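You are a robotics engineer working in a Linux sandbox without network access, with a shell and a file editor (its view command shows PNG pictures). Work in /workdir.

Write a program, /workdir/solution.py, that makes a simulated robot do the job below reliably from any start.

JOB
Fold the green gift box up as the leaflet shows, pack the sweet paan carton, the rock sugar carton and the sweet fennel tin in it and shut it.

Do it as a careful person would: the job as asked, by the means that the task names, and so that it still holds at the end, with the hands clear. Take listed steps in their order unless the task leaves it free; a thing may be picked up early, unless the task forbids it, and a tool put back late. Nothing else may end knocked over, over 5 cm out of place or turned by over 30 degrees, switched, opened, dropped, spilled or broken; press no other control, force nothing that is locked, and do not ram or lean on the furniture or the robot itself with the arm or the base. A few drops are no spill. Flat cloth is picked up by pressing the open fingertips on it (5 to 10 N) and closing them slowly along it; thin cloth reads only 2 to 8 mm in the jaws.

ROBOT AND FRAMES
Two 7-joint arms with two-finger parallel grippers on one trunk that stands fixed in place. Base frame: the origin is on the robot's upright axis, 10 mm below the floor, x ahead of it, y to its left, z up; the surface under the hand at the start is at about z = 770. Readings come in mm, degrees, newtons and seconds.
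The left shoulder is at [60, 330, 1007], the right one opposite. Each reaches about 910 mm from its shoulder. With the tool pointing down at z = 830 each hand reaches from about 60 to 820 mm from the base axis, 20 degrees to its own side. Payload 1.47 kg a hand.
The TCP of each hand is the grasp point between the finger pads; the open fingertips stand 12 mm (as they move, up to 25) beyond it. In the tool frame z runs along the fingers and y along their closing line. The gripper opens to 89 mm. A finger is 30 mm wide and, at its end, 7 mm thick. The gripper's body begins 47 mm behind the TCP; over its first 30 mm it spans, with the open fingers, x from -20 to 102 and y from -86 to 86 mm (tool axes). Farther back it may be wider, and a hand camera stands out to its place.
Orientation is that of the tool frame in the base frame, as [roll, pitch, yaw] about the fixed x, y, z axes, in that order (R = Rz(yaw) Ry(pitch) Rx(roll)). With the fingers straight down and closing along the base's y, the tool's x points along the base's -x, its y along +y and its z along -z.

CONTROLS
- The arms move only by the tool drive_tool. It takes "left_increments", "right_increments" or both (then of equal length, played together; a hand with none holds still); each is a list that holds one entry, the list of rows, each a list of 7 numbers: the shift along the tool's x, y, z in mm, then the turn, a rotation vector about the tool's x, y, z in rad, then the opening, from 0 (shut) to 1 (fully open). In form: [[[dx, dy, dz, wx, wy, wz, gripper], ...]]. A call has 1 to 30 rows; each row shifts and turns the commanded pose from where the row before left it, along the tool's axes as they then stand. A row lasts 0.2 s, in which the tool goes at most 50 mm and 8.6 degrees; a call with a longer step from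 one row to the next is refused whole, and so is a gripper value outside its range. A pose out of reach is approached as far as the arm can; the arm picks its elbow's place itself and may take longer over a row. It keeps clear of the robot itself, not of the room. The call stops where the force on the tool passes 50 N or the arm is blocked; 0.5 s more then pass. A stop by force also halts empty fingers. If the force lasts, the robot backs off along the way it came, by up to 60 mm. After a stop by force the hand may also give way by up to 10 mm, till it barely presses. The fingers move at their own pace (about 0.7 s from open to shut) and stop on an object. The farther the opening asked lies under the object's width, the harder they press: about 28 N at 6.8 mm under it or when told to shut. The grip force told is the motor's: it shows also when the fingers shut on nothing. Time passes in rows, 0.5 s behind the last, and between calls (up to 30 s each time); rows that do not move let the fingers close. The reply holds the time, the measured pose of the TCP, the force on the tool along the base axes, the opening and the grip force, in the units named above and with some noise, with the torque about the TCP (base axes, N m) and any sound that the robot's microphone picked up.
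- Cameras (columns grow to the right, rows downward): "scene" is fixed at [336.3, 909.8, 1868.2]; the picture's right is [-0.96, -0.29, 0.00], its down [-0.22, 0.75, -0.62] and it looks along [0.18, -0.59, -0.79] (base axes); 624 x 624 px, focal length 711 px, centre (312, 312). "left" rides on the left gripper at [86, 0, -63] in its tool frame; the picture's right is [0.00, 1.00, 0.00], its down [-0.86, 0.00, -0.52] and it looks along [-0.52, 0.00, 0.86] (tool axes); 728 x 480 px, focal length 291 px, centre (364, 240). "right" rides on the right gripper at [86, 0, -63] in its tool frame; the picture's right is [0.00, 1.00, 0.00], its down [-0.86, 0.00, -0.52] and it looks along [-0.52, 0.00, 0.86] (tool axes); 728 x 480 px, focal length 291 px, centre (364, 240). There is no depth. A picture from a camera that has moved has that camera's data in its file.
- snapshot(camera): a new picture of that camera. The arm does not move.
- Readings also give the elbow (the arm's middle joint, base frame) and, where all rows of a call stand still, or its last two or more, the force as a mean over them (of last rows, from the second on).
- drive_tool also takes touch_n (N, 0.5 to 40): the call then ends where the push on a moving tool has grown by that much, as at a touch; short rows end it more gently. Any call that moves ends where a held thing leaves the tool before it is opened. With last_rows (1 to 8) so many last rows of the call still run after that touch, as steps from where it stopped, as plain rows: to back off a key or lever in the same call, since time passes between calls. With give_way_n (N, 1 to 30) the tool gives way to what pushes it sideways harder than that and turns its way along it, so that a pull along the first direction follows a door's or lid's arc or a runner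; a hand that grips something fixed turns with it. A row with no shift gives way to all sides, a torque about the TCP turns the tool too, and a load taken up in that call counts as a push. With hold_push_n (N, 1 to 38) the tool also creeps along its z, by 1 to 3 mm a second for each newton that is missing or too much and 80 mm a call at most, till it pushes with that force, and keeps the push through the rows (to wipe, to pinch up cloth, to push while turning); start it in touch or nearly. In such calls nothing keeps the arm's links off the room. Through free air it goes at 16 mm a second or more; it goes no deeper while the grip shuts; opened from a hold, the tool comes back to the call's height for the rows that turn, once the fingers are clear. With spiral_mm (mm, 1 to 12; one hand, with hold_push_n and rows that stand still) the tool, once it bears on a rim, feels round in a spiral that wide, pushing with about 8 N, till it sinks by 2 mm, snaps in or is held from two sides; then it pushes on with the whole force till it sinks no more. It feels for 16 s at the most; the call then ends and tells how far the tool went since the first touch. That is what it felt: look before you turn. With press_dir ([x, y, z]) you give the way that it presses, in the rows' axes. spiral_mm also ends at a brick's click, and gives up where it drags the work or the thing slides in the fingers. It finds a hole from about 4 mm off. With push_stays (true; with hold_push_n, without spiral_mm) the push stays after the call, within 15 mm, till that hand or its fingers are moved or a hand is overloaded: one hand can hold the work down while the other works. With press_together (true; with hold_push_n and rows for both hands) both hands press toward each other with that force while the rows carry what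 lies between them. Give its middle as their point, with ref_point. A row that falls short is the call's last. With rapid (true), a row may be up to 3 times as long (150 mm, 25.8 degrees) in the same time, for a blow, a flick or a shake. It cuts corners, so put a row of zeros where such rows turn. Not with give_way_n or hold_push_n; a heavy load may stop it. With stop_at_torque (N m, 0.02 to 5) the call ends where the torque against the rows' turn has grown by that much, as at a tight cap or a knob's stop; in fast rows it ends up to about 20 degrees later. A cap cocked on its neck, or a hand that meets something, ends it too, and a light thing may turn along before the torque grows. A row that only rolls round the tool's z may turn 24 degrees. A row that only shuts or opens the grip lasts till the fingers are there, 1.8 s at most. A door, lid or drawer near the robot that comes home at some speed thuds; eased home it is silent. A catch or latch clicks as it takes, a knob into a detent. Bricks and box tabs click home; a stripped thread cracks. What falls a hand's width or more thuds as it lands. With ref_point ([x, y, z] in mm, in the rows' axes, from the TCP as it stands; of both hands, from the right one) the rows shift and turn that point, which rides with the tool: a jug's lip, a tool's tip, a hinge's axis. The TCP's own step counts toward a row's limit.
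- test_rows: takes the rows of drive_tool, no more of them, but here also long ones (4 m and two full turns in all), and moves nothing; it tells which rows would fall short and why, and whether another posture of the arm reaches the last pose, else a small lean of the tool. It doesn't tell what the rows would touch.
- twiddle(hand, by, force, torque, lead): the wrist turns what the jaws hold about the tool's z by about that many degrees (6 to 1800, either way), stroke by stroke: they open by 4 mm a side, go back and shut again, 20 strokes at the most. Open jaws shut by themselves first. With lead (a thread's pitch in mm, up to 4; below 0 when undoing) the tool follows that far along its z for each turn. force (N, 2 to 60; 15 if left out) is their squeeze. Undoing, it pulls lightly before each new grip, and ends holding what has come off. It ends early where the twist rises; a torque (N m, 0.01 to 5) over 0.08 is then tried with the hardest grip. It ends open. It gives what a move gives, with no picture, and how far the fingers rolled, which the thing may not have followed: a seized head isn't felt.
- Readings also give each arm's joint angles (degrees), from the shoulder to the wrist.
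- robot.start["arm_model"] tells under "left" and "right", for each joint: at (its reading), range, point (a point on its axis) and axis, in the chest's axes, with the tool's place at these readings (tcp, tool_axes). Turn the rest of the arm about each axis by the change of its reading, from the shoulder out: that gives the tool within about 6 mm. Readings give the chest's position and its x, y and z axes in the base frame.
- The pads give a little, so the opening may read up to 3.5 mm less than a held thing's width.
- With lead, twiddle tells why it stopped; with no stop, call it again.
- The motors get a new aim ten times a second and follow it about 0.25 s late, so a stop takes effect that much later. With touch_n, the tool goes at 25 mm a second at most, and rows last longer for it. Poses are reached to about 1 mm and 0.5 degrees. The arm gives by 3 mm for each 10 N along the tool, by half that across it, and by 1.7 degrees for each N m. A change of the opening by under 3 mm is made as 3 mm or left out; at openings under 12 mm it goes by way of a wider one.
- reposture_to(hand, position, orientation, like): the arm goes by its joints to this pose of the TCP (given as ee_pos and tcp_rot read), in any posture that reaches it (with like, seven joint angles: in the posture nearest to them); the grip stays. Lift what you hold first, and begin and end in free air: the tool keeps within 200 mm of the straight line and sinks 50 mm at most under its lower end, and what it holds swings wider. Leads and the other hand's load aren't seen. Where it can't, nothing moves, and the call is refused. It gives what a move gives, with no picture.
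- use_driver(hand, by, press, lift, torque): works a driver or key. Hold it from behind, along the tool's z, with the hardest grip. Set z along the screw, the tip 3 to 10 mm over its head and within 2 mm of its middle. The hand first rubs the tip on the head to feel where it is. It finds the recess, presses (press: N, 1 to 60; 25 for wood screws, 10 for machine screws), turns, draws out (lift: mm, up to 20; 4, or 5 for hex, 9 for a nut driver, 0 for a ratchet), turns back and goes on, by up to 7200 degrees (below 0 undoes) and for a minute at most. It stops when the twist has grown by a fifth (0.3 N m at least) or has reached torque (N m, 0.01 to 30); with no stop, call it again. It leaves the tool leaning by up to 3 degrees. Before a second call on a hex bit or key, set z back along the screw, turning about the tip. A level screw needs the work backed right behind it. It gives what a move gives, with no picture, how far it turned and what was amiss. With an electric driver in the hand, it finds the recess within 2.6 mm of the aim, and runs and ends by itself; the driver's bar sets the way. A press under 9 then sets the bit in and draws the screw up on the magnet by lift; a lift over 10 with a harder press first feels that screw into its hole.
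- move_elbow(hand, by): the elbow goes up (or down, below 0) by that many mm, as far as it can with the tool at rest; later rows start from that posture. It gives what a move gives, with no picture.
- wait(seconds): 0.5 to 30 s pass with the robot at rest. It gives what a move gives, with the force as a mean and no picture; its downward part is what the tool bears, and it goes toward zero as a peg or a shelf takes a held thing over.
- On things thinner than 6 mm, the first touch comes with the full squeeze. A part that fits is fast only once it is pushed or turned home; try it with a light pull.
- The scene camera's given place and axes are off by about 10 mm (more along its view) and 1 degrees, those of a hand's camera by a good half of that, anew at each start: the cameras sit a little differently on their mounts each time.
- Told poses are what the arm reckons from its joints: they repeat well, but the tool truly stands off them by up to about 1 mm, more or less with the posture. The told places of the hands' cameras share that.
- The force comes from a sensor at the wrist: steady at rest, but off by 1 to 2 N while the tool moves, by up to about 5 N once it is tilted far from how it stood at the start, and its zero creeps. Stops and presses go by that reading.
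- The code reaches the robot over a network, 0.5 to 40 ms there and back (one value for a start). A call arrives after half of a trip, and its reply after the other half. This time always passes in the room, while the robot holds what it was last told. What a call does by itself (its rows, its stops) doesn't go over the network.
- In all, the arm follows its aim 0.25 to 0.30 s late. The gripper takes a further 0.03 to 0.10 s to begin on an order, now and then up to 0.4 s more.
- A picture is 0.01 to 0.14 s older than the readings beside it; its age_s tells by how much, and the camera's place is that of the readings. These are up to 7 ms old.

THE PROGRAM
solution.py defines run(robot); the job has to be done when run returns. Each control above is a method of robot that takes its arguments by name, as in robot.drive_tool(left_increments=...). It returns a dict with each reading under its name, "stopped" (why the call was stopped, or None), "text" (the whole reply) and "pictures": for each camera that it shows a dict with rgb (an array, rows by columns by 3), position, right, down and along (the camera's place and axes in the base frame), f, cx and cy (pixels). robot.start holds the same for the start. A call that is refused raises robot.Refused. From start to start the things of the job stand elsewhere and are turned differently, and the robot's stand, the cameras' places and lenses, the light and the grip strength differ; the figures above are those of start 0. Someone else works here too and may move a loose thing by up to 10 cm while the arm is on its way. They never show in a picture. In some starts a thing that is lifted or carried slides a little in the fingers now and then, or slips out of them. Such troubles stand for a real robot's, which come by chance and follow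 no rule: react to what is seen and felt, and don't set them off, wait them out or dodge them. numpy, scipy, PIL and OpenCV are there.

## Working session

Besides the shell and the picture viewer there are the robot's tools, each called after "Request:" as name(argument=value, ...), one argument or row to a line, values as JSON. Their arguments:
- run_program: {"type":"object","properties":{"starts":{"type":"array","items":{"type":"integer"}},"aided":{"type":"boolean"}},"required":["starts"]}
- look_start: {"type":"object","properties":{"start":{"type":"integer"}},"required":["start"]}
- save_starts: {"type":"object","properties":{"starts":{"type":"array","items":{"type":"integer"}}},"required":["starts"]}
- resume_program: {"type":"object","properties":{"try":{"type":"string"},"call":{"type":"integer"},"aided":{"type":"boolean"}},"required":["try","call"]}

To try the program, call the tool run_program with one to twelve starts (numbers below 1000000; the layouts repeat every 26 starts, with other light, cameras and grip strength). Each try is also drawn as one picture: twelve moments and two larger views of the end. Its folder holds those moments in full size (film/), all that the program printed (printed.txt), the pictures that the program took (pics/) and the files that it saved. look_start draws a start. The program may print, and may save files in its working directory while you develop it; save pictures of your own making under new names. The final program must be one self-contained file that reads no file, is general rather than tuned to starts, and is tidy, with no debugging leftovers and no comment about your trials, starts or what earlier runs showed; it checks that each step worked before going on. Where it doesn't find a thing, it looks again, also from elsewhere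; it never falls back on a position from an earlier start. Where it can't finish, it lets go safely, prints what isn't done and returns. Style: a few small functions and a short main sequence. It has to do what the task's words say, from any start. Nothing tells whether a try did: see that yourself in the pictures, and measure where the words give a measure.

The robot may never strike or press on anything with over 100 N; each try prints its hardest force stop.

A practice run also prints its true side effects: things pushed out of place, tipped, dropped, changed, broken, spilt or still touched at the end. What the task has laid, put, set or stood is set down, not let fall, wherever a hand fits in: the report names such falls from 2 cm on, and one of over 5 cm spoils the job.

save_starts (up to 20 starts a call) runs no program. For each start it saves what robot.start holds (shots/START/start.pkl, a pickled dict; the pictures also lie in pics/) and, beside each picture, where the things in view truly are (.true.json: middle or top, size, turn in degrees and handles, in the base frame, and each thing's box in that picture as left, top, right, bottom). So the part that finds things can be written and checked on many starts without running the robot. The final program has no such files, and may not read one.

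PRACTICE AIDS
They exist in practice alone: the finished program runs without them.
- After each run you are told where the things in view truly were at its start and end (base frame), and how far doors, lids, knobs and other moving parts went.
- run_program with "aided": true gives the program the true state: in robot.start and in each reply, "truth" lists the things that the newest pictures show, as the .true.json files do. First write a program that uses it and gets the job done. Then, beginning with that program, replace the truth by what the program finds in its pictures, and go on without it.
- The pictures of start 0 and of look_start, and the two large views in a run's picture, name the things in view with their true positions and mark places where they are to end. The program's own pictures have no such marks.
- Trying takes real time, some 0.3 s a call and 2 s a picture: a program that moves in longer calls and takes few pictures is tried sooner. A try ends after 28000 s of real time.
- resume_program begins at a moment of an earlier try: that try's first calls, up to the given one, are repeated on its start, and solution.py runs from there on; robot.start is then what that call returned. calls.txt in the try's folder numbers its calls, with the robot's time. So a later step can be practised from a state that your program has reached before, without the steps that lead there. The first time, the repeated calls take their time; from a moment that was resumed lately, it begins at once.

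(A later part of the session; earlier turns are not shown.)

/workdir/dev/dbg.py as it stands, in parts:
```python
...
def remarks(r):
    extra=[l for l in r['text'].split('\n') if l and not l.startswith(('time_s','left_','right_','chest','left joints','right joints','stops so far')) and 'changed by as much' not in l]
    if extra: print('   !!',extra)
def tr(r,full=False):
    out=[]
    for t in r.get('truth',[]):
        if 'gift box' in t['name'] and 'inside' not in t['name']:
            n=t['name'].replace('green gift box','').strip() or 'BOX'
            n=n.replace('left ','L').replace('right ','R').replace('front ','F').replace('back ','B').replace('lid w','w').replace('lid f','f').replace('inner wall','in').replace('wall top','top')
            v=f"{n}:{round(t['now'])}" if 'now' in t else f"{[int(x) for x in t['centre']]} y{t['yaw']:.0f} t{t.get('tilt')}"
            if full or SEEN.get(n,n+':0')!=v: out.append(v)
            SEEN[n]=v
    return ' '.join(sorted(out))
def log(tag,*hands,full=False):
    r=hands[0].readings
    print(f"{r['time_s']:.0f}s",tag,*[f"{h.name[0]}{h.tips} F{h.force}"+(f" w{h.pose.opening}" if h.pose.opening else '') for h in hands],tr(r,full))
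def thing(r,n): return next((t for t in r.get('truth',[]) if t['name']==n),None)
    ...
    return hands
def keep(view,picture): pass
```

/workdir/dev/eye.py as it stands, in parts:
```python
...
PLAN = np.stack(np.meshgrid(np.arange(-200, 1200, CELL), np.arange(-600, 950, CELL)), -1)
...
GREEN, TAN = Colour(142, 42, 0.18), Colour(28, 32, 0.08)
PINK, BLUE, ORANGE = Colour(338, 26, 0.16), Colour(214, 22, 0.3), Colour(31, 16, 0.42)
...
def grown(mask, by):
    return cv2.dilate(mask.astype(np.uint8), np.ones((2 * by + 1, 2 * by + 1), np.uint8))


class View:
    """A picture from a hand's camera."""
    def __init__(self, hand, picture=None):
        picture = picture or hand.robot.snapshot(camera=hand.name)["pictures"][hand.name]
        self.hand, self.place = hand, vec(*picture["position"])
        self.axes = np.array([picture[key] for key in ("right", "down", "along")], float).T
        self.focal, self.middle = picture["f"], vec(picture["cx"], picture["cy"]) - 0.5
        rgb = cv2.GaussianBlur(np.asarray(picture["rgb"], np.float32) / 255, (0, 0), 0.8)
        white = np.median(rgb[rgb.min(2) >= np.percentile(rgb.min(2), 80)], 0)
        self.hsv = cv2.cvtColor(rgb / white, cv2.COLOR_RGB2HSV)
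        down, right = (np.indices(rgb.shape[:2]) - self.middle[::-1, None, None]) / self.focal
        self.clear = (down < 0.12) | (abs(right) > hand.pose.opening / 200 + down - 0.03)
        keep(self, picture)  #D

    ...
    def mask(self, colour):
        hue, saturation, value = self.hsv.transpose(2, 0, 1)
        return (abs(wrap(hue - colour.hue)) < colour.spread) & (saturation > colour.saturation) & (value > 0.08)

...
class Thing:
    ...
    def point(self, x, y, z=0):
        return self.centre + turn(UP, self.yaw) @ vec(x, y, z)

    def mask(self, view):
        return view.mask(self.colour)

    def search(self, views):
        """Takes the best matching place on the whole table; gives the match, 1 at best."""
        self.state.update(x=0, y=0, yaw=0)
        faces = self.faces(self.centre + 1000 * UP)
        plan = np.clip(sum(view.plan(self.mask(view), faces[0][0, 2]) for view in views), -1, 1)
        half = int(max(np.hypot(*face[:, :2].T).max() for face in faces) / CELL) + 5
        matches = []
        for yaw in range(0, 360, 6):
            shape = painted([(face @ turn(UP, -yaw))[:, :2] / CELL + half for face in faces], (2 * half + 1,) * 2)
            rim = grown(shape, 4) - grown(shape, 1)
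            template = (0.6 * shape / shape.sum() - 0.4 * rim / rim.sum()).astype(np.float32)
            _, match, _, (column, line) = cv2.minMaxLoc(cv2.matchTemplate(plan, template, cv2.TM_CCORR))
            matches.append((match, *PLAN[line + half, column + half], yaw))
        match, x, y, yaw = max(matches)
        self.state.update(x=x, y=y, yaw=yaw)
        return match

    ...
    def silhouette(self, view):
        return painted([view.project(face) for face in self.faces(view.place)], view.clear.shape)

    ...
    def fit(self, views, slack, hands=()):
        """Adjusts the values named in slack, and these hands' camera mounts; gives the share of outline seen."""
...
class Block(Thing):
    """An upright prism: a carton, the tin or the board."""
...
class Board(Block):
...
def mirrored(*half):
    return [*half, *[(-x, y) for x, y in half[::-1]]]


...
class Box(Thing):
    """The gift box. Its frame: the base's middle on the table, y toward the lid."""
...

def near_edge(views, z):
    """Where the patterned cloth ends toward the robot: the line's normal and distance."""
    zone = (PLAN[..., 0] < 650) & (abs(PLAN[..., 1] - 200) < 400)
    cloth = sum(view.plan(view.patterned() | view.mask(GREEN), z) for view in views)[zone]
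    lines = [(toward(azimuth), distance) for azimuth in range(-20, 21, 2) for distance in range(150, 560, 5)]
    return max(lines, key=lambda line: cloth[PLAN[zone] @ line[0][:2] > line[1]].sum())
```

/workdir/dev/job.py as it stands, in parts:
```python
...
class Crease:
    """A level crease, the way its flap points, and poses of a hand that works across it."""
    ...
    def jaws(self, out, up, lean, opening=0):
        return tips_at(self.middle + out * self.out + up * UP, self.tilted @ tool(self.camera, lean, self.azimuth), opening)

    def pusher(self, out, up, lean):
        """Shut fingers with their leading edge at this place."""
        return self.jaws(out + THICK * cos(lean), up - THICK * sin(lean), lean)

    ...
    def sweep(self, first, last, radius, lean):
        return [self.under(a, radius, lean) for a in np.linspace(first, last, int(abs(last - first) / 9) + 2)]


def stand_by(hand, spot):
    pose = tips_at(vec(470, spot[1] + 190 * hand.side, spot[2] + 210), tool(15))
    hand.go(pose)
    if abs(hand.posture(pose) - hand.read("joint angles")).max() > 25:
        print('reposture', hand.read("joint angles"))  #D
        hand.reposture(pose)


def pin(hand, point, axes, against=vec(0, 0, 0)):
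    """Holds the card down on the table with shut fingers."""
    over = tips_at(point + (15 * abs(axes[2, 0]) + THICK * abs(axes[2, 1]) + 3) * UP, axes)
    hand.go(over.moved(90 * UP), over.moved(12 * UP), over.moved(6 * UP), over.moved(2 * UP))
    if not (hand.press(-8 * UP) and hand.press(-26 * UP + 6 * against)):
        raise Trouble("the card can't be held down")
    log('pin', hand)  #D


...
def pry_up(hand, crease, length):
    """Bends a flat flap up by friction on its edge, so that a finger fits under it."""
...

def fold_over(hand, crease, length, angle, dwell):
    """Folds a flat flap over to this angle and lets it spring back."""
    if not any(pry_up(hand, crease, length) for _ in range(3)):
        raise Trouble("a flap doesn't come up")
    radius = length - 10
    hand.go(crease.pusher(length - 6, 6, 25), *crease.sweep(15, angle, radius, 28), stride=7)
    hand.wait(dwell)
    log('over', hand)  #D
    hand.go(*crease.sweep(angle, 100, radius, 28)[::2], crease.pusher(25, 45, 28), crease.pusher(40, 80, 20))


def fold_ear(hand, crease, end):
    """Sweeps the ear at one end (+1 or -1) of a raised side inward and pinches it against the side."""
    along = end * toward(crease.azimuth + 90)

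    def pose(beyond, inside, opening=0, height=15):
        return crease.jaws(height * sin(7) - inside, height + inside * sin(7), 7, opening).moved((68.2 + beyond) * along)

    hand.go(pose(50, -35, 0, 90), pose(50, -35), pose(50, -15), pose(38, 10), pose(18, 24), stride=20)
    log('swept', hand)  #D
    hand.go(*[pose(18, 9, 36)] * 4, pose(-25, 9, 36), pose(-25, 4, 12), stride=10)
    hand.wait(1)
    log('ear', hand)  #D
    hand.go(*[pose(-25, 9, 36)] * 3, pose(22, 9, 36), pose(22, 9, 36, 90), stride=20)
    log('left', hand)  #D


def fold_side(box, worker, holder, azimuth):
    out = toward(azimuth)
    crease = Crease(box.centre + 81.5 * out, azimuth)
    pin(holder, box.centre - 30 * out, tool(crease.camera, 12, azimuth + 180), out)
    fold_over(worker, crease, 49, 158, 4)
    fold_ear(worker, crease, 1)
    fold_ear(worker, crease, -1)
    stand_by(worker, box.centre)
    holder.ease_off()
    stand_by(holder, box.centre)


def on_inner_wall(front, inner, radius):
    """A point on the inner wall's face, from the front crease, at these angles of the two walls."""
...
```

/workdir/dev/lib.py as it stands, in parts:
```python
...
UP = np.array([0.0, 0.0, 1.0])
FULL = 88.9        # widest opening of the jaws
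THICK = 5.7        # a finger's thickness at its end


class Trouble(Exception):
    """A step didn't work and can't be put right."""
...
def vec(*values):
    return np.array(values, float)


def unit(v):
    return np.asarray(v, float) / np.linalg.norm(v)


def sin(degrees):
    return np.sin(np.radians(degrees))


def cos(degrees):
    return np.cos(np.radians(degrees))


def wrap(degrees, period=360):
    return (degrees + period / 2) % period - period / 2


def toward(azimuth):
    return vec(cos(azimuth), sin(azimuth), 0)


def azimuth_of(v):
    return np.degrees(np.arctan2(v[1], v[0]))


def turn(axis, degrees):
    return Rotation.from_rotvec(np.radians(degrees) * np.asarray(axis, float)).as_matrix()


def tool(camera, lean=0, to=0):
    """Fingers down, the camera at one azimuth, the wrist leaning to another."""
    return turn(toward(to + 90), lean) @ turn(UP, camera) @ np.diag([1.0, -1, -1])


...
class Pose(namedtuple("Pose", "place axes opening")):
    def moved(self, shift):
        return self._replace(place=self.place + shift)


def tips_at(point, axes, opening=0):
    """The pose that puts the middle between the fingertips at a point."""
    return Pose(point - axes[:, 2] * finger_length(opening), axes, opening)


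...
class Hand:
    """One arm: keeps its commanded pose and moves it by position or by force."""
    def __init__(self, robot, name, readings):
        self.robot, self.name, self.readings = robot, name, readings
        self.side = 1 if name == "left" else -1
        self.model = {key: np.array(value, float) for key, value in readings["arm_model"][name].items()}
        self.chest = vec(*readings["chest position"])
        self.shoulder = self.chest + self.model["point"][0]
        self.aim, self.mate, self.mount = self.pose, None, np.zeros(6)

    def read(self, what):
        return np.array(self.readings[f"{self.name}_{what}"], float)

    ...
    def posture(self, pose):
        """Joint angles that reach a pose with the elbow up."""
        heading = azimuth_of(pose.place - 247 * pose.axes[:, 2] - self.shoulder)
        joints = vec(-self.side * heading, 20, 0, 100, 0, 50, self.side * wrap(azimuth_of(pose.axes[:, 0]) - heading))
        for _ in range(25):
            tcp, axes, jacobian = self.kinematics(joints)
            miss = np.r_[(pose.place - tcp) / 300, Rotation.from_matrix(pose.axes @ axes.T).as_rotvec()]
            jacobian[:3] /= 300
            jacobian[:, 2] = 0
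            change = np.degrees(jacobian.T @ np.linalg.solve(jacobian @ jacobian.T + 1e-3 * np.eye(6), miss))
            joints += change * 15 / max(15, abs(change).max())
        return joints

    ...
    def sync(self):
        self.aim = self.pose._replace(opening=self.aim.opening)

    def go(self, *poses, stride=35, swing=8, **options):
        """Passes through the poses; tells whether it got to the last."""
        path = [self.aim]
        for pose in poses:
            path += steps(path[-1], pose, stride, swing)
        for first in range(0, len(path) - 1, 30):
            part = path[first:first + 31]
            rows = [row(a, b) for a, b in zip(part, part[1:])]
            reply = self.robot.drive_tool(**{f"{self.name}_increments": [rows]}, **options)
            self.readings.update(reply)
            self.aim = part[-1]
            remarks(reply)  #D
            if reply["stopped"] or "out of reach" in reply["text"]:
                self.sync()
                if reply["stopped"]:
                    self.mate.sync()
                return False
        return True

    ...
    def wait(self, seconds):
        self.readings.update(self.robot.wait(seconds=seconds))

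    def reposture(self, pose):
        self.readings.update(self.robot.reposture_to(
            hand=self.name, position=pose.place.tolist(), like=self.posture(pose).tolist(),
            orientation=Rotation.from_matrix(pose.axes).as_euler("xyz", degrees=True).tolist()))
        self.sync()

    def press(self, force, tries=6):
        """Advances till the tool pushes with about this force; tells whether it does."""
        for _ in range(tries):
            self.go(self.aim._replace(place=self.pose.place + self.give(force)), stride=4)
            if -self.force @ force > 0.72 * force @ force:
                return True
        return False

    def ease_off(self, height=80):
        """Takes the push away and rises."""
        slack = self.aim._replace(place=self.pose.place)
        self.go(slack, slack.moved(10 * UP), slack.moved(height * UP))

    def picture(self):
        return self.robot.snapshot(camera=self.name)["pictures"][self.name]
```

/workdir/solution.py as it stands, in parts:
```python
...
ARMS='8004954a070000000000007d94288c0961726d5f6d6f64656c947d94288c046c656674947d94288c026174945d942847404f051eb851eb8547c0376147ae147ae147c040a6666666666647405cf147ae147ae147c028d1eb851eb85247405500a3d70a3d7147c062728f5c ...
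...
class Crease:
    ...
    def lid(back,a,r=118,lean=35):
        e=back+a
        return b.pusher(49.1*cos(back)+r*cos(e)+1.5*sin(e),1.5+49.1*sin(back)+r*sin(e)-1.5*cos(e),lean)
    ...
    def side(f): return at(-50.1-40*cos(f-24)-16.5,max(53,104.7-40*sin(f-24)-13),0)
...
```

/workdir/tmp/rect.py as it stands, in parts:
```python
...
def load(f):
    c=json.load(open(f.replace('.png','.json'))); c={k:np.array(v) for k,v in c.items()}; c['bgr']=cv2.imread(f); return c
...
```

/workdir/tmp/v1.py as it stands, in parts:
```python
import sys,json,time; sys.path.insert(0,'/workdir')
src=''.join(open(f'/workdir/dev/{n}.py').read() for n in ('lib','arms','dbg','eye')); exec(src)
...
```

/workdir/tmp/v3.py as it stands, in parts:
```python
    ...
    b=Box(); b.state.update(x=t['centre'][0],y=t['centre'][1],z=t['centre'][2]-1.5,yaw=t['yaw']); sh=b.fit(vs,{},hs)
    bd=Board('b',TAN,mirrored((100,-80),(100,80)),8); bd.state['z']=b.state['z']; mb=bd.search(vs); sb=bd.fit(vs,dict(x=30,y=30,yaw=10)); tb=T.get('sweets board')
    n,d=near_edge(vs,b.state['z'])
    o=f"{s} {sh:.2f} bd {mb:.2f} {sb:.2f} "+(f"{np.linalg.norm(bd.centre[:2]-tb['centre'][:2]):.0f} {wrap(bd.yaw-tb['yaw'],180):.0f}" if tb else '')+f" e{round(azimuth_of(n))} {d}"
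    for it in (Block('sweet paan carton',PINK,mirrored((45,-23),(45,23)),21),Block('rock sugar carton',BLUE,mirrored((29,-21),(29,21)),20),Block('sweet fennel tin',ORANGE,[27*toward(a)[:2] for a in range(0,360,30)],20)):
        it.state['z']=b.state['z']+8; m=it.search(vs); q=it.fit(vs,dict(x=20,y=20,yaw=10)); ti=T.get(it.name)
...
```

```bash
cd /workdir && mkdir -p old && cp dev/job.py old/job_v1.py && cp dev/lib.py old/lib_v1.py && python3 - <<'EOF'
s=open('dev/lib.py').read()
s=s.replace('''
    def picture(self):
        return self.robot.snapshot(camera=self.name)["pictures"][self.name]
''','''
    def jaws_to(self, opening):
        """Opens or shuts the jaws on the spot; gives the width they come to."""
        self.go(*[self.aim._replace(opening=opening)] * 3)
        return self.pose.opening

    def hover(self, point, camera=15, lean=18, height=210):
        """Goes to where the camera overlooks a point, in the arm's usual posture."""
        pose = tips_at(point + height * UP + (18 - lean) * height / 70 * toward(camera) - 20 * toward(camera),
                       tool(camera, lean, camera + 180))
        span = (pose.place - WRIST * pose.axes[:, 2] - self.shoulder) * [1, 1, 0]
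        pose = pose.moved(unit(span) * np.clip(np.linalg.norm(span), 300, 650) - span)
        if self.aim.axes[:, 0] @ pose.axes[:, 0] > -0.7:
            self.go(pose)
        if abs(self.posture(pose) - self.read("joint angles")).max() > 25:
            print('reposture', self.name, self.read("joint angles"))  #D
            self.reposture(pose)
            self.jaws_to(0)
''')
s=s.replace('''THICK = 5.7        # a finger's thickness at its end
''','''THICK = 5.7        # a finger's thickness at its end
WRIST = 247.0      # from the TCP back to the wrist
''').replace('pose.place - 247 *','pose.place - WRIST *')
s=s.replace('self.aim, self.mate, self.mount = self.pose, None, np.zeros(6)','self.aim, self.mate, self.clicks = self.pose, None, 0\n        self.mount = np.zeros(6)    # how the camera sits off its told place: shift and turn')
s=s.replace('''            remarks(reply)  #D
''','''            self.clicks += reply["text"].count("click")
            remarks(reply)  #D
''')
s=s.replace('''        self.readings.update(self.robot.wait(seconds=seconds))''','''        self.go(*[self.aim] * round(5 * seconds - 2))''')
open('dev/lib.py','w').write(s)

s=open('dev/eye.py').read()
s=s.replace('''    def search(self, views):
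        """Takes the best matching place on the whole table; gives the match, 1 at best."""''','''    def search(self, views, zone=True):
        """Takes the best matching place in a zone of the plan; gives the match, 1 at best."""''')
s=s.replace('''for view in views), -1, 1)
''','''for view in views), -1, 1) * zone
''')
s=s.replace('''

def near_edge(''','''
    def sticks_out(self, view):
        """The largest piece of card (mm2) that a picture shows outside the expected outline."""
        shape, card = self.silhouette(view), self.mask(view).astype(np.uint8)
        pieces = cv2.connectedComponents(card)[1]
        outside = np.isin(pieces, pieces[(shape & card) > 0]) & (grown(shape, 5) == 0) & (grown(shape, 30) > 0)
        areas = np.bincount(cv2.connectedComponents((outside & view.clear).astype(np.uint8))[1].ravel())[1:]
        return areas.max(initial=0) * ((self.centre - view.place) @ view.axes[:, 2] / view.focal) ** 2

    def locate(self, views):
        """Finds the box, folded as expected; tells whether the pictures agree with that."""
        expected = dict(self.state)
        slack = {name: 4 for name in self.PANELS if self.state[name] > 10 or name in ("back", "lid")}
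        for anywhere in (False, True):
            if anywhere:
                self.search(views)
            share = self.fit(views, {"x": 20, "y": 20, "yaw": 8, **slack})
            report(self, views, share, slack)  #D
            if share > 0.7 and max(map(self.sticks_out, views)) < 500:
                return True
            self.state.update(expected)
        return False


def near_edge(''')
open('dev/eye.py','w').write(s)

s=open('dev/dbg.py').read()
s=s.replace('def keep(view,picture): pass\n','''KEPT=[]
def keep(view,picture):
    view.no=len(KEPT); KEPT.append(dict(hand=view.hand.name,position=picture['position'],opening=view.hand.pose.opening))
def report(th,views,share,slack=()):
    r=views[0].hand.readings; t=thing(r,'green gift box' if th.name=='gift box' else th.name)
    e=f"err{th.centre[:2]-t['centre'][:2]} {wrap(th.yaw-t['yaw'],180):.1f}" if t else ''
    so=[int(th.sticks_out(v)) for v in views] if th.name=='gift box' else ''
    print(f"{r['time_s']:.0f}s SEE",th.name[:10],f"{share:.2f}",so,th.centre,f"{th.yaw:.1f}",e,*[''.join(w[0] for w in k.split())+str(round(th.state[k])) for k in slack if 'ear' not in k],'|',tr(r))
    if hasattr(views[0].hand.robot,'snapshot'):
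        with open('looks.pkl','ab') as f: pickle.dump((th.name,dict(th.state),getattr(th,'on_its_back',0),[(KEPT[v.no],v.hand.mount) for v in views],r.get('truth'),r['time_s']),f)
def save(bench,tag):
    b=bench; t=b.left.readings['time_s']; print(f'== {tag} {t}')
    with open('states.pkl','ab') as f: pickle.dump((tag,t,dict(b.box.state),b.box.on_its_back,dict(b.board.state),[dict(i.state) for i in b.sweets],b.edge,[h.mount for h in b.hands]),f)
def restore(bench,data):
    b=bench; tag,t,b.box.state,b.box.on_its_back,b.board.state,it,b.edge,(b.left.mount,b.right.mount)=pickle.loads(bytes.fromhex(data))
    for i,st in zip(b.sweets,it): i.state=st
''')
open('dev/dbg.py','w').write(s)
EOF
cat > dev/bench.py <<'EOF'


# ---------------------------------------------------------------- the work place

# What a step asks of the box's place, as points in the box's frame: where the two wrists go, what has to lie
# over the table, and the rectangle (half width, front, back) that has to keep off the board.
Needs = namedtuple("Needs", "left right borne room")
Spot = namedtuple("Spot", "strain x y yaw")


class Bench:
    """The two hands and what is known of the things on the table."""

    def __init__(self, robot):
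        readings = dict(robot.start)
        for k, v in pickle.loads(bytes.fromhex(ARMS)).items(): readings.setdefault(k, v)  #D
        self.left, self.right = self.hands = [Hand(robot, name, readings) for name in ("left", "right")]
        self.left.mate, self.right.mate = self.right, self.left
        self.box, self.edge = Box(), None
        self.board = Board("sweets board", TAN, mirrored((100, -80), (100, 80)), 8)
        self.sweets = [Block("sweet paan carton", PINK, mirrored((45, -23), (45, 23)), 21),
                       Block("rock sugar carton", BLUE, mirrored((21, -29), (21, 29)), 20),
                       Block("sweet fennel tin", ORANGE, [27 * toward(a)[:2] for a in range(0, 360, 20)], 20)]

    def stand_by(self, hand, about=None, aside=190):
        about = self.box.centre if about is None else about
        hand.hover(about + vec(20, aside * hand.side, 0))

    def look(self, failure, **folds):
        """Finds the box again and checks that it has these folds, from other places if need be."""
        self.box.state.update(folds)
        about = self.box.point(0, 130 if self.box.on_its_back else 20)
        for shift, aside in ((0, 190), (70, 240), (-50, 300)):
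            for hand in sorted(self.hands, key=lambda hand: hand.side * (hand.tips - about)[1]):
                self.stand_by(hand, about + vec(shift, 0, 0), aside)
            if self.box.locate([View(hand) for hand in self.hands]):
                return True
        if failure:
            raise Trouble(failure)
        return False

    def clearance(self, centres, yaw, room):
        """How far a rectangle in the box's frame keeps off the board."""
        rim = [self.board.point(x, y)[:2] for x in range(-100, 101, 50) for y in range(-80, 81, 40)]
        x, y = np.moveaxis((rim - centres[..., None, :2]) @ turn(UP, yaw)[:2, :2], -1, 0)
        return np.max([abs(x) - room[0], room[1] - y, y - room[2]], 0).min(-1)

    def best_spot(self, needs, yaws):
        """The box's place and turn that suit a step best."""
        centres, (inward, distance), spots = PLAN[::2, ::2].reshape(-1, 2), self.edge, []
        for yaw in yaws:
            left, right, borne = (centres[:, None] + points @ turn(UP, -yaw)[:2, :2] for points in needs[:3])
            reach = np.linalg.norm(np.hstack([left - self.left.shoulder[:2], right - self.right.shoulder[:2]]), axis=2)
            lacks = [reach.max(1) - 670, 260 - reach.min(1), distance + 35 - (borne @ inward[:2]).min(1),
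                     25 - self.clearance(centres, yaw, needs.room)]
            strain = (np.maximum(lacks, 0) ** 2).sum(0) + 0.005 * ((centres - [500, 170]) ** 2).sum(1)
            strain += 2 * abs(wrap(yaw - self.box.yaw)) + 5 * abs(yaw - np.mean(yaws))
            spots.append(Spot(strain.min(), *centres[strain.argmin()], yaw))
        print('spot', vec(*min(spots)))  #D
        return min(spots)


def find_things(bench):
    """Finds the blank, the board and the table's edge."""
    box, board = bench.box, bench.board
    first = [View(hand, hand.robot.start["pictures"][hand.name]) for hand in bench.hands]
    for about in (vec(560, 80, TABLE), vec(640, 160, TABLE), vec(480, 0, TABLE), vec(560, 280, TABLE)):
        for hand in bench.hands:
            hand.hover(about + vec(0, 200 * hand.side, 0), height=280)
        views = [View(hand) for hand in bench.hands]
        box.state["z"] = TABLE
        if box.search(views) > 0.4 and box.fit(views, {"x": 30, "y": 30, "z": 10, "yaw": 10}, bench.hands) > 0.7:
            board.state["z"] = box.state["z"]
            report(box, views, 1)  #D
            if board.search(first + views) > 0.5:
                share = board.fit(views, {"x": 20, "y": 20, "yaw": 8})
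                report(board, views, share)  #D
                bench.edge = near_edge(first + views, box.state["z"])
                print('edge', azimuth_of(bench.edge[0]), bench.edge[1])  #D
                return
        for hand in bench.hands:
            hand.mount = np.zeros(6)
    raise Trouble("the flat box or the sweets board isn't to be seen")


def calibrate(bench):
    """Feels the table's height through the blank and learns from its outline how the cameras sit."""
    box, left = bench.box, bench.left
    bench.stand_by(bench.right, aside=330)
    over = tips_at(box.point(0, 40, 20), tool(15))
    left.go(over.moved(60 * UP), over)
    if left.shift(-40 * UP, stride=2, touch_n=4):
        raise Trouble("the table isn't felt where it is seen")
    left.press(-6 * UP)
    box.state["z"] = left.tips[2] - 3
    log('touch', left); print(thing(left.readings, 'green gift box'))  #D
    left.ease_off()
    for _ in range(3):
        views = []
        for camera in (-75, 15, 105):
            left.hover(box.point(0, 50), camera)
            views.append(View(left))
        bench.stand_by(left)
        bench.stand_by(bench.right, aside=130)
        views.append(View(bench.right))
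        box.search(views)
        share = box.fit(views, {"x": 30, "y": 30, "yaw": 10}, bench.hands)
        report(box, views, share); print('mounts', left.mount, bench.right.mount, box.bleed, box.rms)  #D
        if share > 0.85:
            return
        bench.stand_by(bench.right, aside=330)
    raise Trouble("the pictures of the flat box don't agree")
EOF
sed -i 's/^WRIST = 247.0 .*/&\nTABLE = 770.0      # the table'"'"'s rough height, till it is felt/' dev/lib.py
python3 - <<'EOF'
s=open('old/job_v1.py').read()
def cut(a,b): return s[s.index(a):s.index(b)]
head='\n'+s[:s.index('def stand_by')]+cut('def pin','def fold_over')
open('dev/job.py','w').write(head+'''def fold_over(hand, crease, length, angle, dwell):
    """Folds a flat flap over to this angle and lets it spring back."""
    if not any(pry_up(hand, crease, length) for _ in range(3)):
        raise Trouble("a flap doesn't come up")
    radius = length - 10
    hand.go(crease.pusher(length - 6, 6, 25), *crease.sweep(15, angle, radius, 28), stride=7)
    hand.wait(dwell)
    log('over', hand)  #D
    hand.go(*crease.sweep(angle, angle - 58, radius, 28)[::2], crease.pusher(length, 45, 28), crease.pusher(45, 80, 20))


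def fold_ear(hand, crease, end):
    """Sweeps the ear at one end (+1 or -1) of a raised side inward and pinches it against the side."""
    along = end * toward(crease.azimuth + 90)

    def pose(beyond, inside, opening=0, height=15):
        return crease.jaws(height * sin(7) - inside, height + inside * sin(7), 7, opening).moved((68.2 + beyond) * along)

    hand.go(pose(50, -35, 0, 90), pose(50, -35), pose(50, -15), pose(38, 10), pose(18, 24), stride=20)
    hand.go(*[pose(18, 9, 36)] * 4, pose(-25, 9, 36), pose(-25, 4, 12), stride=10)
    hand.wait(1)
    log('ear', hand)  #D
    hand.go(*[pose(-25, 9, 36)] * 3, pose(22, 9, 36), pose(22, 9, 36, 90), stride=20)


# ---------------------------------------------------------------- moving the box

def drag(bench, spot):
    """Drags the flat blank under the fingertips."""
    box, left = bench.box, bench.left
    for _ in range(3):
        by = vec(spot.x, spot.y, box.state["z"]) - box.centre
        if np.linalg.norm(by) < 18:
            return
        bench.stand_by(bench.right, aside=260 + max(0, -by[1]))
        pin(left, box.point(0, 30), tool(15), force=12)
        left.shift(1.1 * by, stride=6)
        left.ease_off()
        box.state.update(x=spot.x, y=spot.y)
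        bench.look("the flat box is lost")


def nudge_round(bench, by):
    """Turns a blank that lies crosswise by pushing on the edge of its left end."""
    box, left = bench.box, bench.left
    end = np.sign(cos(box.yaw))
    edge, along = (117, 200) if end > 0 else (129, -88)
    sign, pivot = end * np.sign(by), box.point(0, 53 - 135 * end)
    start = Crease(box.point(sign * edge, along), box.yaw + 90 - 90 * sign, -by).pusher(8, 0.5, -3)
    left.go(start.moved(80 * UP), start.moved(7 * UP))
    left.go(start, stride=4)
    left.press(-3 * UP)
    place, axes, _ = left.aim.moved(-8 * sign * toward(box.yaw))
    left.go(*[Pose(pivot + turn(UP, a) @ (place - pivot), turn(UP, a) @ axes, 0) for a in np.linspace(0, by, 12)], stride=8)
    log('nudged', left)  #D
    left.ease_off()
    x, y, _ = pivot + turn(UP, by) @ (box.centre - pivot)
    box.state.update(x=x, y=y, yaw=box.yaw + by)
    bench.look("the flat box is lost")


def way(bench, spot, by, room):
    """Places and turns that lead the box to a spot, around the board."""
    box, path = bench.box, []
    for t in np.linspace(0, 1, 13)[1:]:
        centre, yaw = box.centre + t * (vec(spot.x, spot.y, box.state["z"]) - box.centre), box.yaw + t * by
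        while bench.clearance(centre, yaw, room) < 5:
            centre[1] += 4
        path.append((centre, yaw))
    return path


def slide(bench, spot, side):
    """Slides the box to a spot by a raised side (at 0 or 180 degrees in its frame)."""
    box, left = bench.box, bench.left

    def hold(centre, yaw, opening=0, up=22):
        crease = Crease(centre + 81.5 * toward(yaw + side), yaw + side, camera + yaw - box.yaw)
        return crease.jaws(up * sin(5), 1.5 + up, 5, opening)

    for _ in range(5):
        by = wrap(spot.yaw - box.yaw)
        if abs(by) < 5 and np.linalg.norm(box.centre[:2] - spot[1:3]) < 15:
            return
        by = by / 2 if abs(by) > 110 else by
        camera = wrap(box.yaw + 90 + by / 2, 180) - by / 2
        path = way(bench, spot, by, (130, -175, 285))
        bench.stand_by(bench.right, vec(480, min(spot.y, box.centre[1]), box.centre[2]), 360)
        left.go(hold(box.centre, box.yaw, 40, 95), hold(box.centre, box.yaw, 40))
        if left.jaws_to(0) > 0.8:
            log('grip', left)  #D
            left.go(*[hold(*place) for place in path], stride=15, swing=4)
            log('slid', left)  #D
            (x, y, _), yaw = path[-1]
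            box.state.update(x=x, y=y, yaw=yaw)
        left.jaws_to(40)
        left.shift(70 * UP)
        bench.look("the box is lost")
    raise Trouble("the box can't be slid into place")


def on_front_wall(centre, yaw, tipped=0, opening=0, up=22):
    """The hold on the double front wall, with the box tipped about its back crease."""
    tipping = turn(toward(yaw), -tipped)
    tips = centre + 71.5 * toward(yaw + 90) + 1.5 * UP + tipping @ (139.7 * toward(yaw - 90) + up * UP)
    return tips_at(tips, tipping @ tool(yaw, 15, yaw), opening)


def grip_front_wall(bench, tipped):
    box, left = bench.box, bench.left
    left.go(*[on_front_wall(box.centre, box.yaw, tipped, 45, up) for up in (120, 85, 22)])
    return 6 < left.jaws_to(0) < 14


# ---------------------------------------------------------------- the leaflet's steps

def side_needs(side, worker, pin_wrist):
    sign = cos(side)
    work = [(sign * x, y) for x, y in ((262, 0), (150, 118), (150, -118), (90, 86), (90, -86))]
    hold = [(sign * pin_wrist[0], sign * pin_wrist[1])]
    borne = [(sign * 140, 0), (-sign * 45, 0), (0, 60)]
    return Needs(*((work, hold) if worker == "left" else (hold, work)), borne, (140, -175, 285))


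def fold_side(bench, side):
    """Folds the side at 0 or 180 degrees in the box's frame up, and its two ears in."""
    box, name, other = bench.box, *(("left", "right") if side else ("right", "left"))
    azimuth = wrap(box.yaw + side)
    worker = bench.left if azimuth > 0 else bench.right
    holder, out = worker.mate, toward(azimuth)
    back, lean = (27, 14) if box.state[f"{other} side"] > 45 else (45, 30)
    crease = Crease(box.centre + 81.5 * out, azimuth, 0)
    pin(holder, box.centre - back * out, tool(crease.camera, lean, holder.side * (145 - abs(azimuth) / 2)), out)
    fold_over(worker, crease, 49, 158, 4)
    fold_ear(worker, crease, 1)
    fold_ear(worker, crease, -1)
    bench.stand_by(worker)
    holder.ease_off()
    bench.look(f"the {name} side or its ears don't stay folded",
               **{f"{name} side": 81, f"{name} back ear": 92, f"{name} front ear": 92})


def fold_sides(bench):
    box = bench.box
    for _ in range(3):
        azimuth = wrap(box.yaw - 75, 180) + 75
        if 22 < azimuth < 135:
            break
        drag(bench, bench.best_spot(Needs([(135, 53), (-135, 53)], [(0, 53 - 150 * cos(box.yaw))],
                                          [(175, 53), (-175, 53)], (130, -185, 300)), [box.yaw]))
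        nudge_round(bench, (40 if azimuth < 75 else 120) - azimuth)
    first, second = (0, 180) if sin(box.yaw) > 0 else (180, 0)
    lean_to = -145 - wrap(box.yaw + first) / 2
    drag(bench, bench.best_spot(side_needs(first, "left", 135 * toward(lean_to) - vec(45, 0, 0)), [box.yaw]))
    fold_side(bench, first)
    save(bench, 'second')  #D
    slide(bench, min(bench.best_spot(side_needs(second, "right", (-92, 0)), [a - second for a in (-90, -75, -60)]),
                     bench.best_spot(side_needs(second, "left", (-88, 25)), [a - second for a in (90, 105, 120)])), first)
    fold_side(bench, second)


def on_inner_wall(front, inner):
    """A point on the inner wall's face, from the front crease, at these angles of the two walls."""
    top, end = front + min(inner / 4, 20), front + inner
    return (49.1 * cos(front) + 6.7 * cos(top) + 35 * cos(end) + 1.5 * sin(end),
            49.1 * sin(front) + 6.7 * sin(top) + 35 * sin(end) - 1.5 * cos(end) + 1.5)


def raise_front_wall(bench):
    """Lifts the inner wall and draws the front wall up by it."""
    box, left = bench.box, bench.left
    pin(bench.right, box.point(0, 22), tool(box.yaw - 90, 25, box.yaw + 155), toward(box.yaw - 90))
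    if not any(pry_up(left, Crease(box.point(0, -121), box.yaw - 90, 90), 52.5) for _ in range(3)):
        raise Trouble("the front wall doesn't come up")
    left.shift(90 * UP)
    bench.stand_by(left, box.point(0, -70), 130)
    box.state["inner"] = 20
    box.locate([View(left)])
    crease = Crease(box.point(0, -71.5), box.yaw - 90, 90)
    left.go(crease.pusher(112, 80, 25), crease.pusher(112, 12, 25))
    left.go(crease.pusher(108, 6, 25), crease.pusher(95, 6, 25),
            *[crease.pusher(*on_inner_wall(0, a), 25) for a in np.linspace(15, 50, 4)], stride=7)
    crease = Crease(box.point(20, -71.5), box.yaw - 90, 90, 15)
    left.go(*[crease.pusher(*on_inner_wall(0, a), 25) for a in (65, 75, 85)], stride=7)
    log('L', left)  #D
    left.go(*[crease.pusher(*on_inner_wall(a, 85), 25 - 0.29 * a) for a in np.linspace(8, 87, 10)], stride=8)
    log('up', left)  #D
    return crease


def lock_inner_wall(bench, crease):
    """Rolls the inner wall over the ears between the jaws and presses its tabs home."""
    box, left, right = bench.box, bench.left, bench.right

    def astride(inner, outer, height):
        return crease.jaws((inner + outer) / 2, height, 0, outer - inner)

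    left.go(*[astride(*p) for p in ((-26, 16, 64), (-31, 16, 54), (-31, 12, 46), (-28, 10, 38), (-22, 8, 29))], stride=3)
    log('rolled', left, right)  #D
    left.go(astride(-22, 8, 13), astride(-14, 1, 13), *[astride(-5, -5, 13)] * 4, stride=3)
    log('shut', left, right)  #D
    if not 6 < left.pose.opening < 14:
        raise Trouble("the inner wall doesn't fold down")
    right.ease_off(70)
    axes, top = tool(box.yaw - 90, 30, box.yaw + 175), box.point(-50, -66)
    right.go(tips_at(box.point(-50, 20, 80), axes), tips_at(top + 75 * UP, axes), tips_at(top + 59 * UP, axes))
    for _ in range(3):
        left.jaws_to(13)
        left.jaws_to(9.3)
        for force in (8, 18, 28, 36):
            right.press(-force * (UP + crease.out / 7))
        right.wait(1)
        log('pressed', left, right)  #D
        left.jaws_to(0)
        right.ease_off(10)
        if left.clicks + right.clicks >= 2:
            break
    right.shift(60 * UP)
    left.jaws_to(30)
    left.shift(70 * UP)


def fold_front(bench):
    needs = Needs([(0, -298), (90, -245), (90, -60)], [(-185, -54), (-104, 70)], [(0, 60)], (95, -175, 285))
    slide(bench, bench.best_spot(needs, [90, 100, 110, 120]), 0 if sin(bench.box.yaw) > 0 else 180)
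    lock_inner_wall(bench, raise_front_wall(bench))
    bench.look("the front wall isn't locked", front=89, top=87, inner=92, **{"left side": 90, "right side": 90})


def fold_back(bench):
    """Folds the back wall by tipping the box onto it, which leaves the lid flat on the table."""
    box, left = bench.box, bench.left
    needs = Needs([(248, 200), (0, 425), (70, 50)], [(-136, 145), (-248, 200), (-103, 200)],
                  [(125, 200), (-125, 215), (-15, 300)], (135, -75, 295))
    for _ in range(3):
        spot = bench.best_spot(needs, [50, 60, 70])
        bench.stand_by(bench.right, vec(480, min(spot.y, box.centre[1]), box.centre[2]), 330)
        held = grip_front_wall(bench, 0)
        if held:
            path = way(bench, spot, wrap(spot.yaw - box.yaw), (110, -75, 285))
            centre, yaw = path[-1]
            left.go(*[on_front_wall(*place, max(0, 5 * i - 30)) for i, place in enumerate(path)], stride=15, swing=4)
            log('moved', left)  #D
            held = left.go(*[on_front_wall(centre, yaw, a) for a in np.linspace(25, 90, 12)])
            left.wait(6)
            log('tipped', left); print(left.read('joint angles'))  #D
            left.go(*[on_front_wall(centre, yaw, a) for a in np.linspace(90, 47, 10)])
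            held = held and left.pose.opening > 6
            box.state.update(x=centre[0], y=centre[1], yaw=yaw)
        left.jaws_to(40)
        left.shift(-55 * left.aim.axes[:, 2])
        left.shift(60 * UP)
        box.on_its_back = held
        bench.look("the back wall doesn't fold", back=41 * held)
        if held:
            return
    raise Trouble("the box slips out of the fingers")


def fold_wings_and_flap(bench):
    """The flap is only creased: its spring is what keeps the lid shut."""
    box, left, right = bench.box, bench.left, bench.right
    middle = box.point(0, 187)
    pin(right, box.point(-25, 175), tool(box.yaw - 90, 25, box.yaw - 165), toward(box.yaw + 45))
    fold_over(left, Crease(box.point(77, 200), box.yaw), 40, 164, 2)
    fold_over(left, Crease(box.point(0, 253.7), box.yaw + 90), 40, 95, 1)
    bench.stand_by(left, middle)
    right.ease_off()
    bench.look("the right wing or the flap doesn't fold", flap=48, **{"right wing": 90})
    pin(left, box.point(25, 185), tool(box.yaw - 90, 12, box.yaw), toward(box.yaw + 180))
    fold_over(right, Crease(box.point(-77, 200), box.yaw + 180), 40, 166, 2)
    bench.stand_by(right, middle)
    left.ease_off(130)
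    bench.look("the left wing doesn't fold", **{"left wing": 90})


def set_upright(bench):
    """Sets the box back on its base, its front toward the sweets."""
    box, left = bench.box, bench.left
    needs = Needs([(0, 390), (70, -68)], [(0, -190), (0, -75)], [(85, 72), (-85, 72), (-85, -72)], (85, -85, 72))
    spot = bench.best_spot(needs, [0, 10, 20])
    bench.stand_by(bench.right, vec(480, min(spot.y, box.centre[1]), box.centre[2]), 360)
    tipped, path = box.state["back"], way(bench, spot, wrap(spot.yaw - box.yaw), (85, -75, 72))
    if not grip_front_wall(bench, tipped):
        raise Trouble("the front wall can't be gripped")
    left.go(*[on_front_wall(*place, tipped * (1 - t ** 2)) for t, place in zip(np.linspace(0.3, 1, 12), path)], stride=20)
    log('down', left)  #D
    left.jaws_to(40)
    left.shift(200 * UP)
    (x, y, _), yaw = path[-1]
    box.on_its_back = False
    bench.look("the box doesn't stand on its base", x=x, y=y, yaw=yaw)


# ---------------------------------------------------------------- packing and shutting

SLOTS = ((-40, 2), (30, 33), (30, -22))


def find_sweet(bench, hand, sweet, about, radius):
    """Looks for a sweet around a point, from several sides if need be."""
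    zone = np.linalg.norm(PLAN - about[:2], axis=2) < radius
    for camera in (15, 70, -40):
        hand.hover(about, camera, 0, 150)
        views = [View(hand)]
        sweet.state["z"] = bench.box.state["z"] + 8
        match = sweet.search(views, zone)
        on_board = np.all(abs((sweet.centre - bench.board.centre) @ turn(UP, bench.board.yaw))[:2] < (100, 80))
        sweet.state["z"] = bench.box.state["z"] + 8 * on_board
        share = sweet.fit(views, {"x": 15, "y": 15, "yaw": 8})
        print(f'match {match:.2f}', camera, end=' '); report(sweet, views, share)  #D
        if match > 0.5 and share > 0.65:
            return True
    return False


def pick_up(hand, sweet):
    width = 2 * max(y for _, y in sweet.outline)
    camera = 40 + wrap(sweet.yaw - 40, 180) if len(sweet.outline) == 4 else 60
    grasp = tips_at(sweet.centre + 7 * UP, tool(camera), width)._replace(opening=width + 22)
    hand.go(grasp.moved(100 * UP), grasp.moved(24 * UP))
    if hand.go(grasp, stride=5, touch_n=8):
        hand.jaws_to(width + 6)
        hand.jaws_to(width - 3)
        log('grip %.1f' % hand.read('grip_force'), hand)  #D
    hand.shift(66 * UP, stride=20)
    return hand.read("grip_force") > 2


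def put_in(hand, box, slot):
    down = tips_at(box.point(*slot, 3 + 7), tool(box.yaw + 90), hand.aim.opening)
    if not hand.go(down.moved(70 * UP), stride=25) or hand.read("grip_force") < 2:
        return False
    hand.go(down.moved(12 * UP), stride=10)
    hand.go(down, stride=3)
    log('set %.1f' % hand.read('grip_force'), hand)  #D
    hand.jaws_to(down.opening + 9)
    hand.shift(90 * UP, stride=20)
    return True


def pack(bench):
    box = bench.box
    for sweet, slot in zip(bench.sweets, SLOTS):
        for _ in range(4):
            if not find_sweet(bench, bench.right, sweet, bench.board.centre, 240):
                raise Trouble(f"the {sweet.name} isn't to be seen")
            far = max(np.linalg.norm((p - bench.right.shoulder)[:2]) for p in (sweet.centre, box.point(*slot))) > 695
            hand = bench.left if far else bench.right
            bench.stand_by(hand.mate, sweet.centre if far else box.centre, 300)
            if pick_up(hand, sweet) and put_in(hand, box, slot):
                break
        else:
            raise Trouble(f"the {sweet.name} can't be put in")
        bench.look("the box is lost")


def on_lid(box, back, lid, radius):
    """The pusher on the lid's outer face, at these angles of back wall and lid."""
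    slope = back + lid
    return Crease(box.point(0, 71.5), box.yaw + 90).pusher(
        49.1 * cos(back) + radius * cos(slope) + 1.5 * sin(slope),
        49.1 * sin(back) + radius * sin(slope) - 1.5 * cos(slope) + 1.5, 35)


def shut(bench):
    """The left hand swings the lid down while the right one steadies the box and then tucks the flap in."""
    box, left, right = bench.box, bench.left, bench.right

    def in_front(y, z, lean):
        return tips_at(box.point(0, y, z), tool(box.yaw - 90, lean, box.yaw - 90))

    right.go(in_front(-73, 110, 25), in_front(-73, 58, 25))
    right.go(in_front(-73, 53, 25), stride=3)
    right.press(-7 * UP)
    behind = [on_lid(box, back, 0, 135) for back in (27, 38, 46, 54)]
    behind = [pose.moved(15 * pose.axes[:, 2]) for pose in behind]
    left.go(behind[0].moved(110 * UP), *behind, *[on_lid(box, back, 0, 118) for back in (62, 70, 78, 86)],
            *[on_lid(box, 90, lid, 118 - 1.2 * lid) for lid in range(4, 53, 8)], stride=20)
    log('up', left, right)  #D
    right.go(in_front(-73, 58, 25), in_front(-112, 76, 15), in_front(-112, 77, 0))
    left.go(on_lid(box, 90, 60, 55), on_lid(box, 90, 66, 55), stride=8)
    right.go(*[in_front(-66.6 - 40 * cos(a), max(53, 91.7 - 40 * sin(a)), 0) for a in range(14, 78, 7)], stride=4)
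    log('tucked', left, right)  #D
    left.go(on_lid(box, 90, 72, 55), on_lid(box, 90, 79, 55), stride=2)
    log('in', left, right)  #D
    right.go(in_front(-95, 56, 0), in_front(-120, 130, 25))
    left.go(on_lid(box, 90, 85, 55), on_lid(box, 90, 90, 55), stride=2)
    left.press(-15 * UP)
    left.wait(6)
    log('home', left)  #D
    left.ease_off()
    bench.look("the lid doesn't stay shut", back=90, lid=92, flap=88)
''')
EOF
cat > dev/main.py <<'EOF'


# ---------------------------------------------------------------- the job

STEPS = (find_things, calibrate, fold_sides, fold_front, fold_back, fold_wings_and_flap, set_upright, pack, shut)


def let_go(bench):
    for hand in bench.hands:
        hand.sync()
        hand.jaws_to(min(FULL, hand.pose.opening + 12))
        hand.shift(max(0, TABLE + 200 - hand.tips[2]) * UP)


def run(robot):
    bench = Bench(robot)
    for done, step in enumerate(STEPS):
        if RESUME and done < RESUME[0]: continue  #D
        if RESUME and done == RESUME[0]: restore(bench, RESUME[1])  #D
        save(bench, step.__name__)  #D
        try:
            step(bench)
        except (Trouble, robot.Refused) as trouble:
            print(f"Stopped: {trouble}. Not done:", ", ".join(s.__name__.replace("_", " ") for s in STEPS[done:]))
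            let_go(bench)
            return
    print("The gift box is folded, packed and shut.")
EOF
cat > mk <<'EOF'
#!/usr/bin/env python3
"""./mk : debug build; ./mk RUN STEP : build to resume RUN at STEP (prints call); ./mk final"""
import sys,pickle,glob,re,os
os.chdir('/workdir'); a=sys.argv[1:]; rd=lambda *n:''.join(open(f'dev/{k}.py').read() for k in n)
if a==['final']:
    s=''.join(l for l in rd('lib','eye','bench','job','main').splitlines(True) if not l.rstrip().endswith('#D'))
else:
    res=None
    if a:
        d=glob.glob(f'runs/{int(a[0]):03d}_*')[0]; f=open(glob.glob(d+'/**/states.pkl',recursive=True)[0],'rb')
        while (st:=pickle.load(f))[0]!=a[1]: pass
        steps=re.search(r'STEPS = \((.*?)\)',rd('main'),re.S)[1].replace(',',' ').split()
        res=(steps.index(a[1]),pickle.dumps(st).hex())
        print(d,'call',max(int(l.split()[0]) for l in open(d+'/calls.txt') if l.split()[0].isdigit() and float(l.split()[1])<=st[1]+.01))
    s=rd('lib','arms','dbg')+f'RESUME={res!r}\n'+rd('eye','bench','job','main')
open('solution.py','w').write(s); os.system('python3 -c "import solution"')
EOF
python3 - <<'EOF'
s=open('/workdir/dev/job.py').read()
s=s.replace('def pin(hand, point, axes, against=vec(0, 0, 0)):','def pin(hand, point, axes, against=0, force=26):').replace('hand.press(-26 * UP + 6 * against)','hand.press(6 * against - force * UP)')
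open('/workdir/dev/job.py','w').write(s)
EOF
./mk
```

```text
(no output)
```

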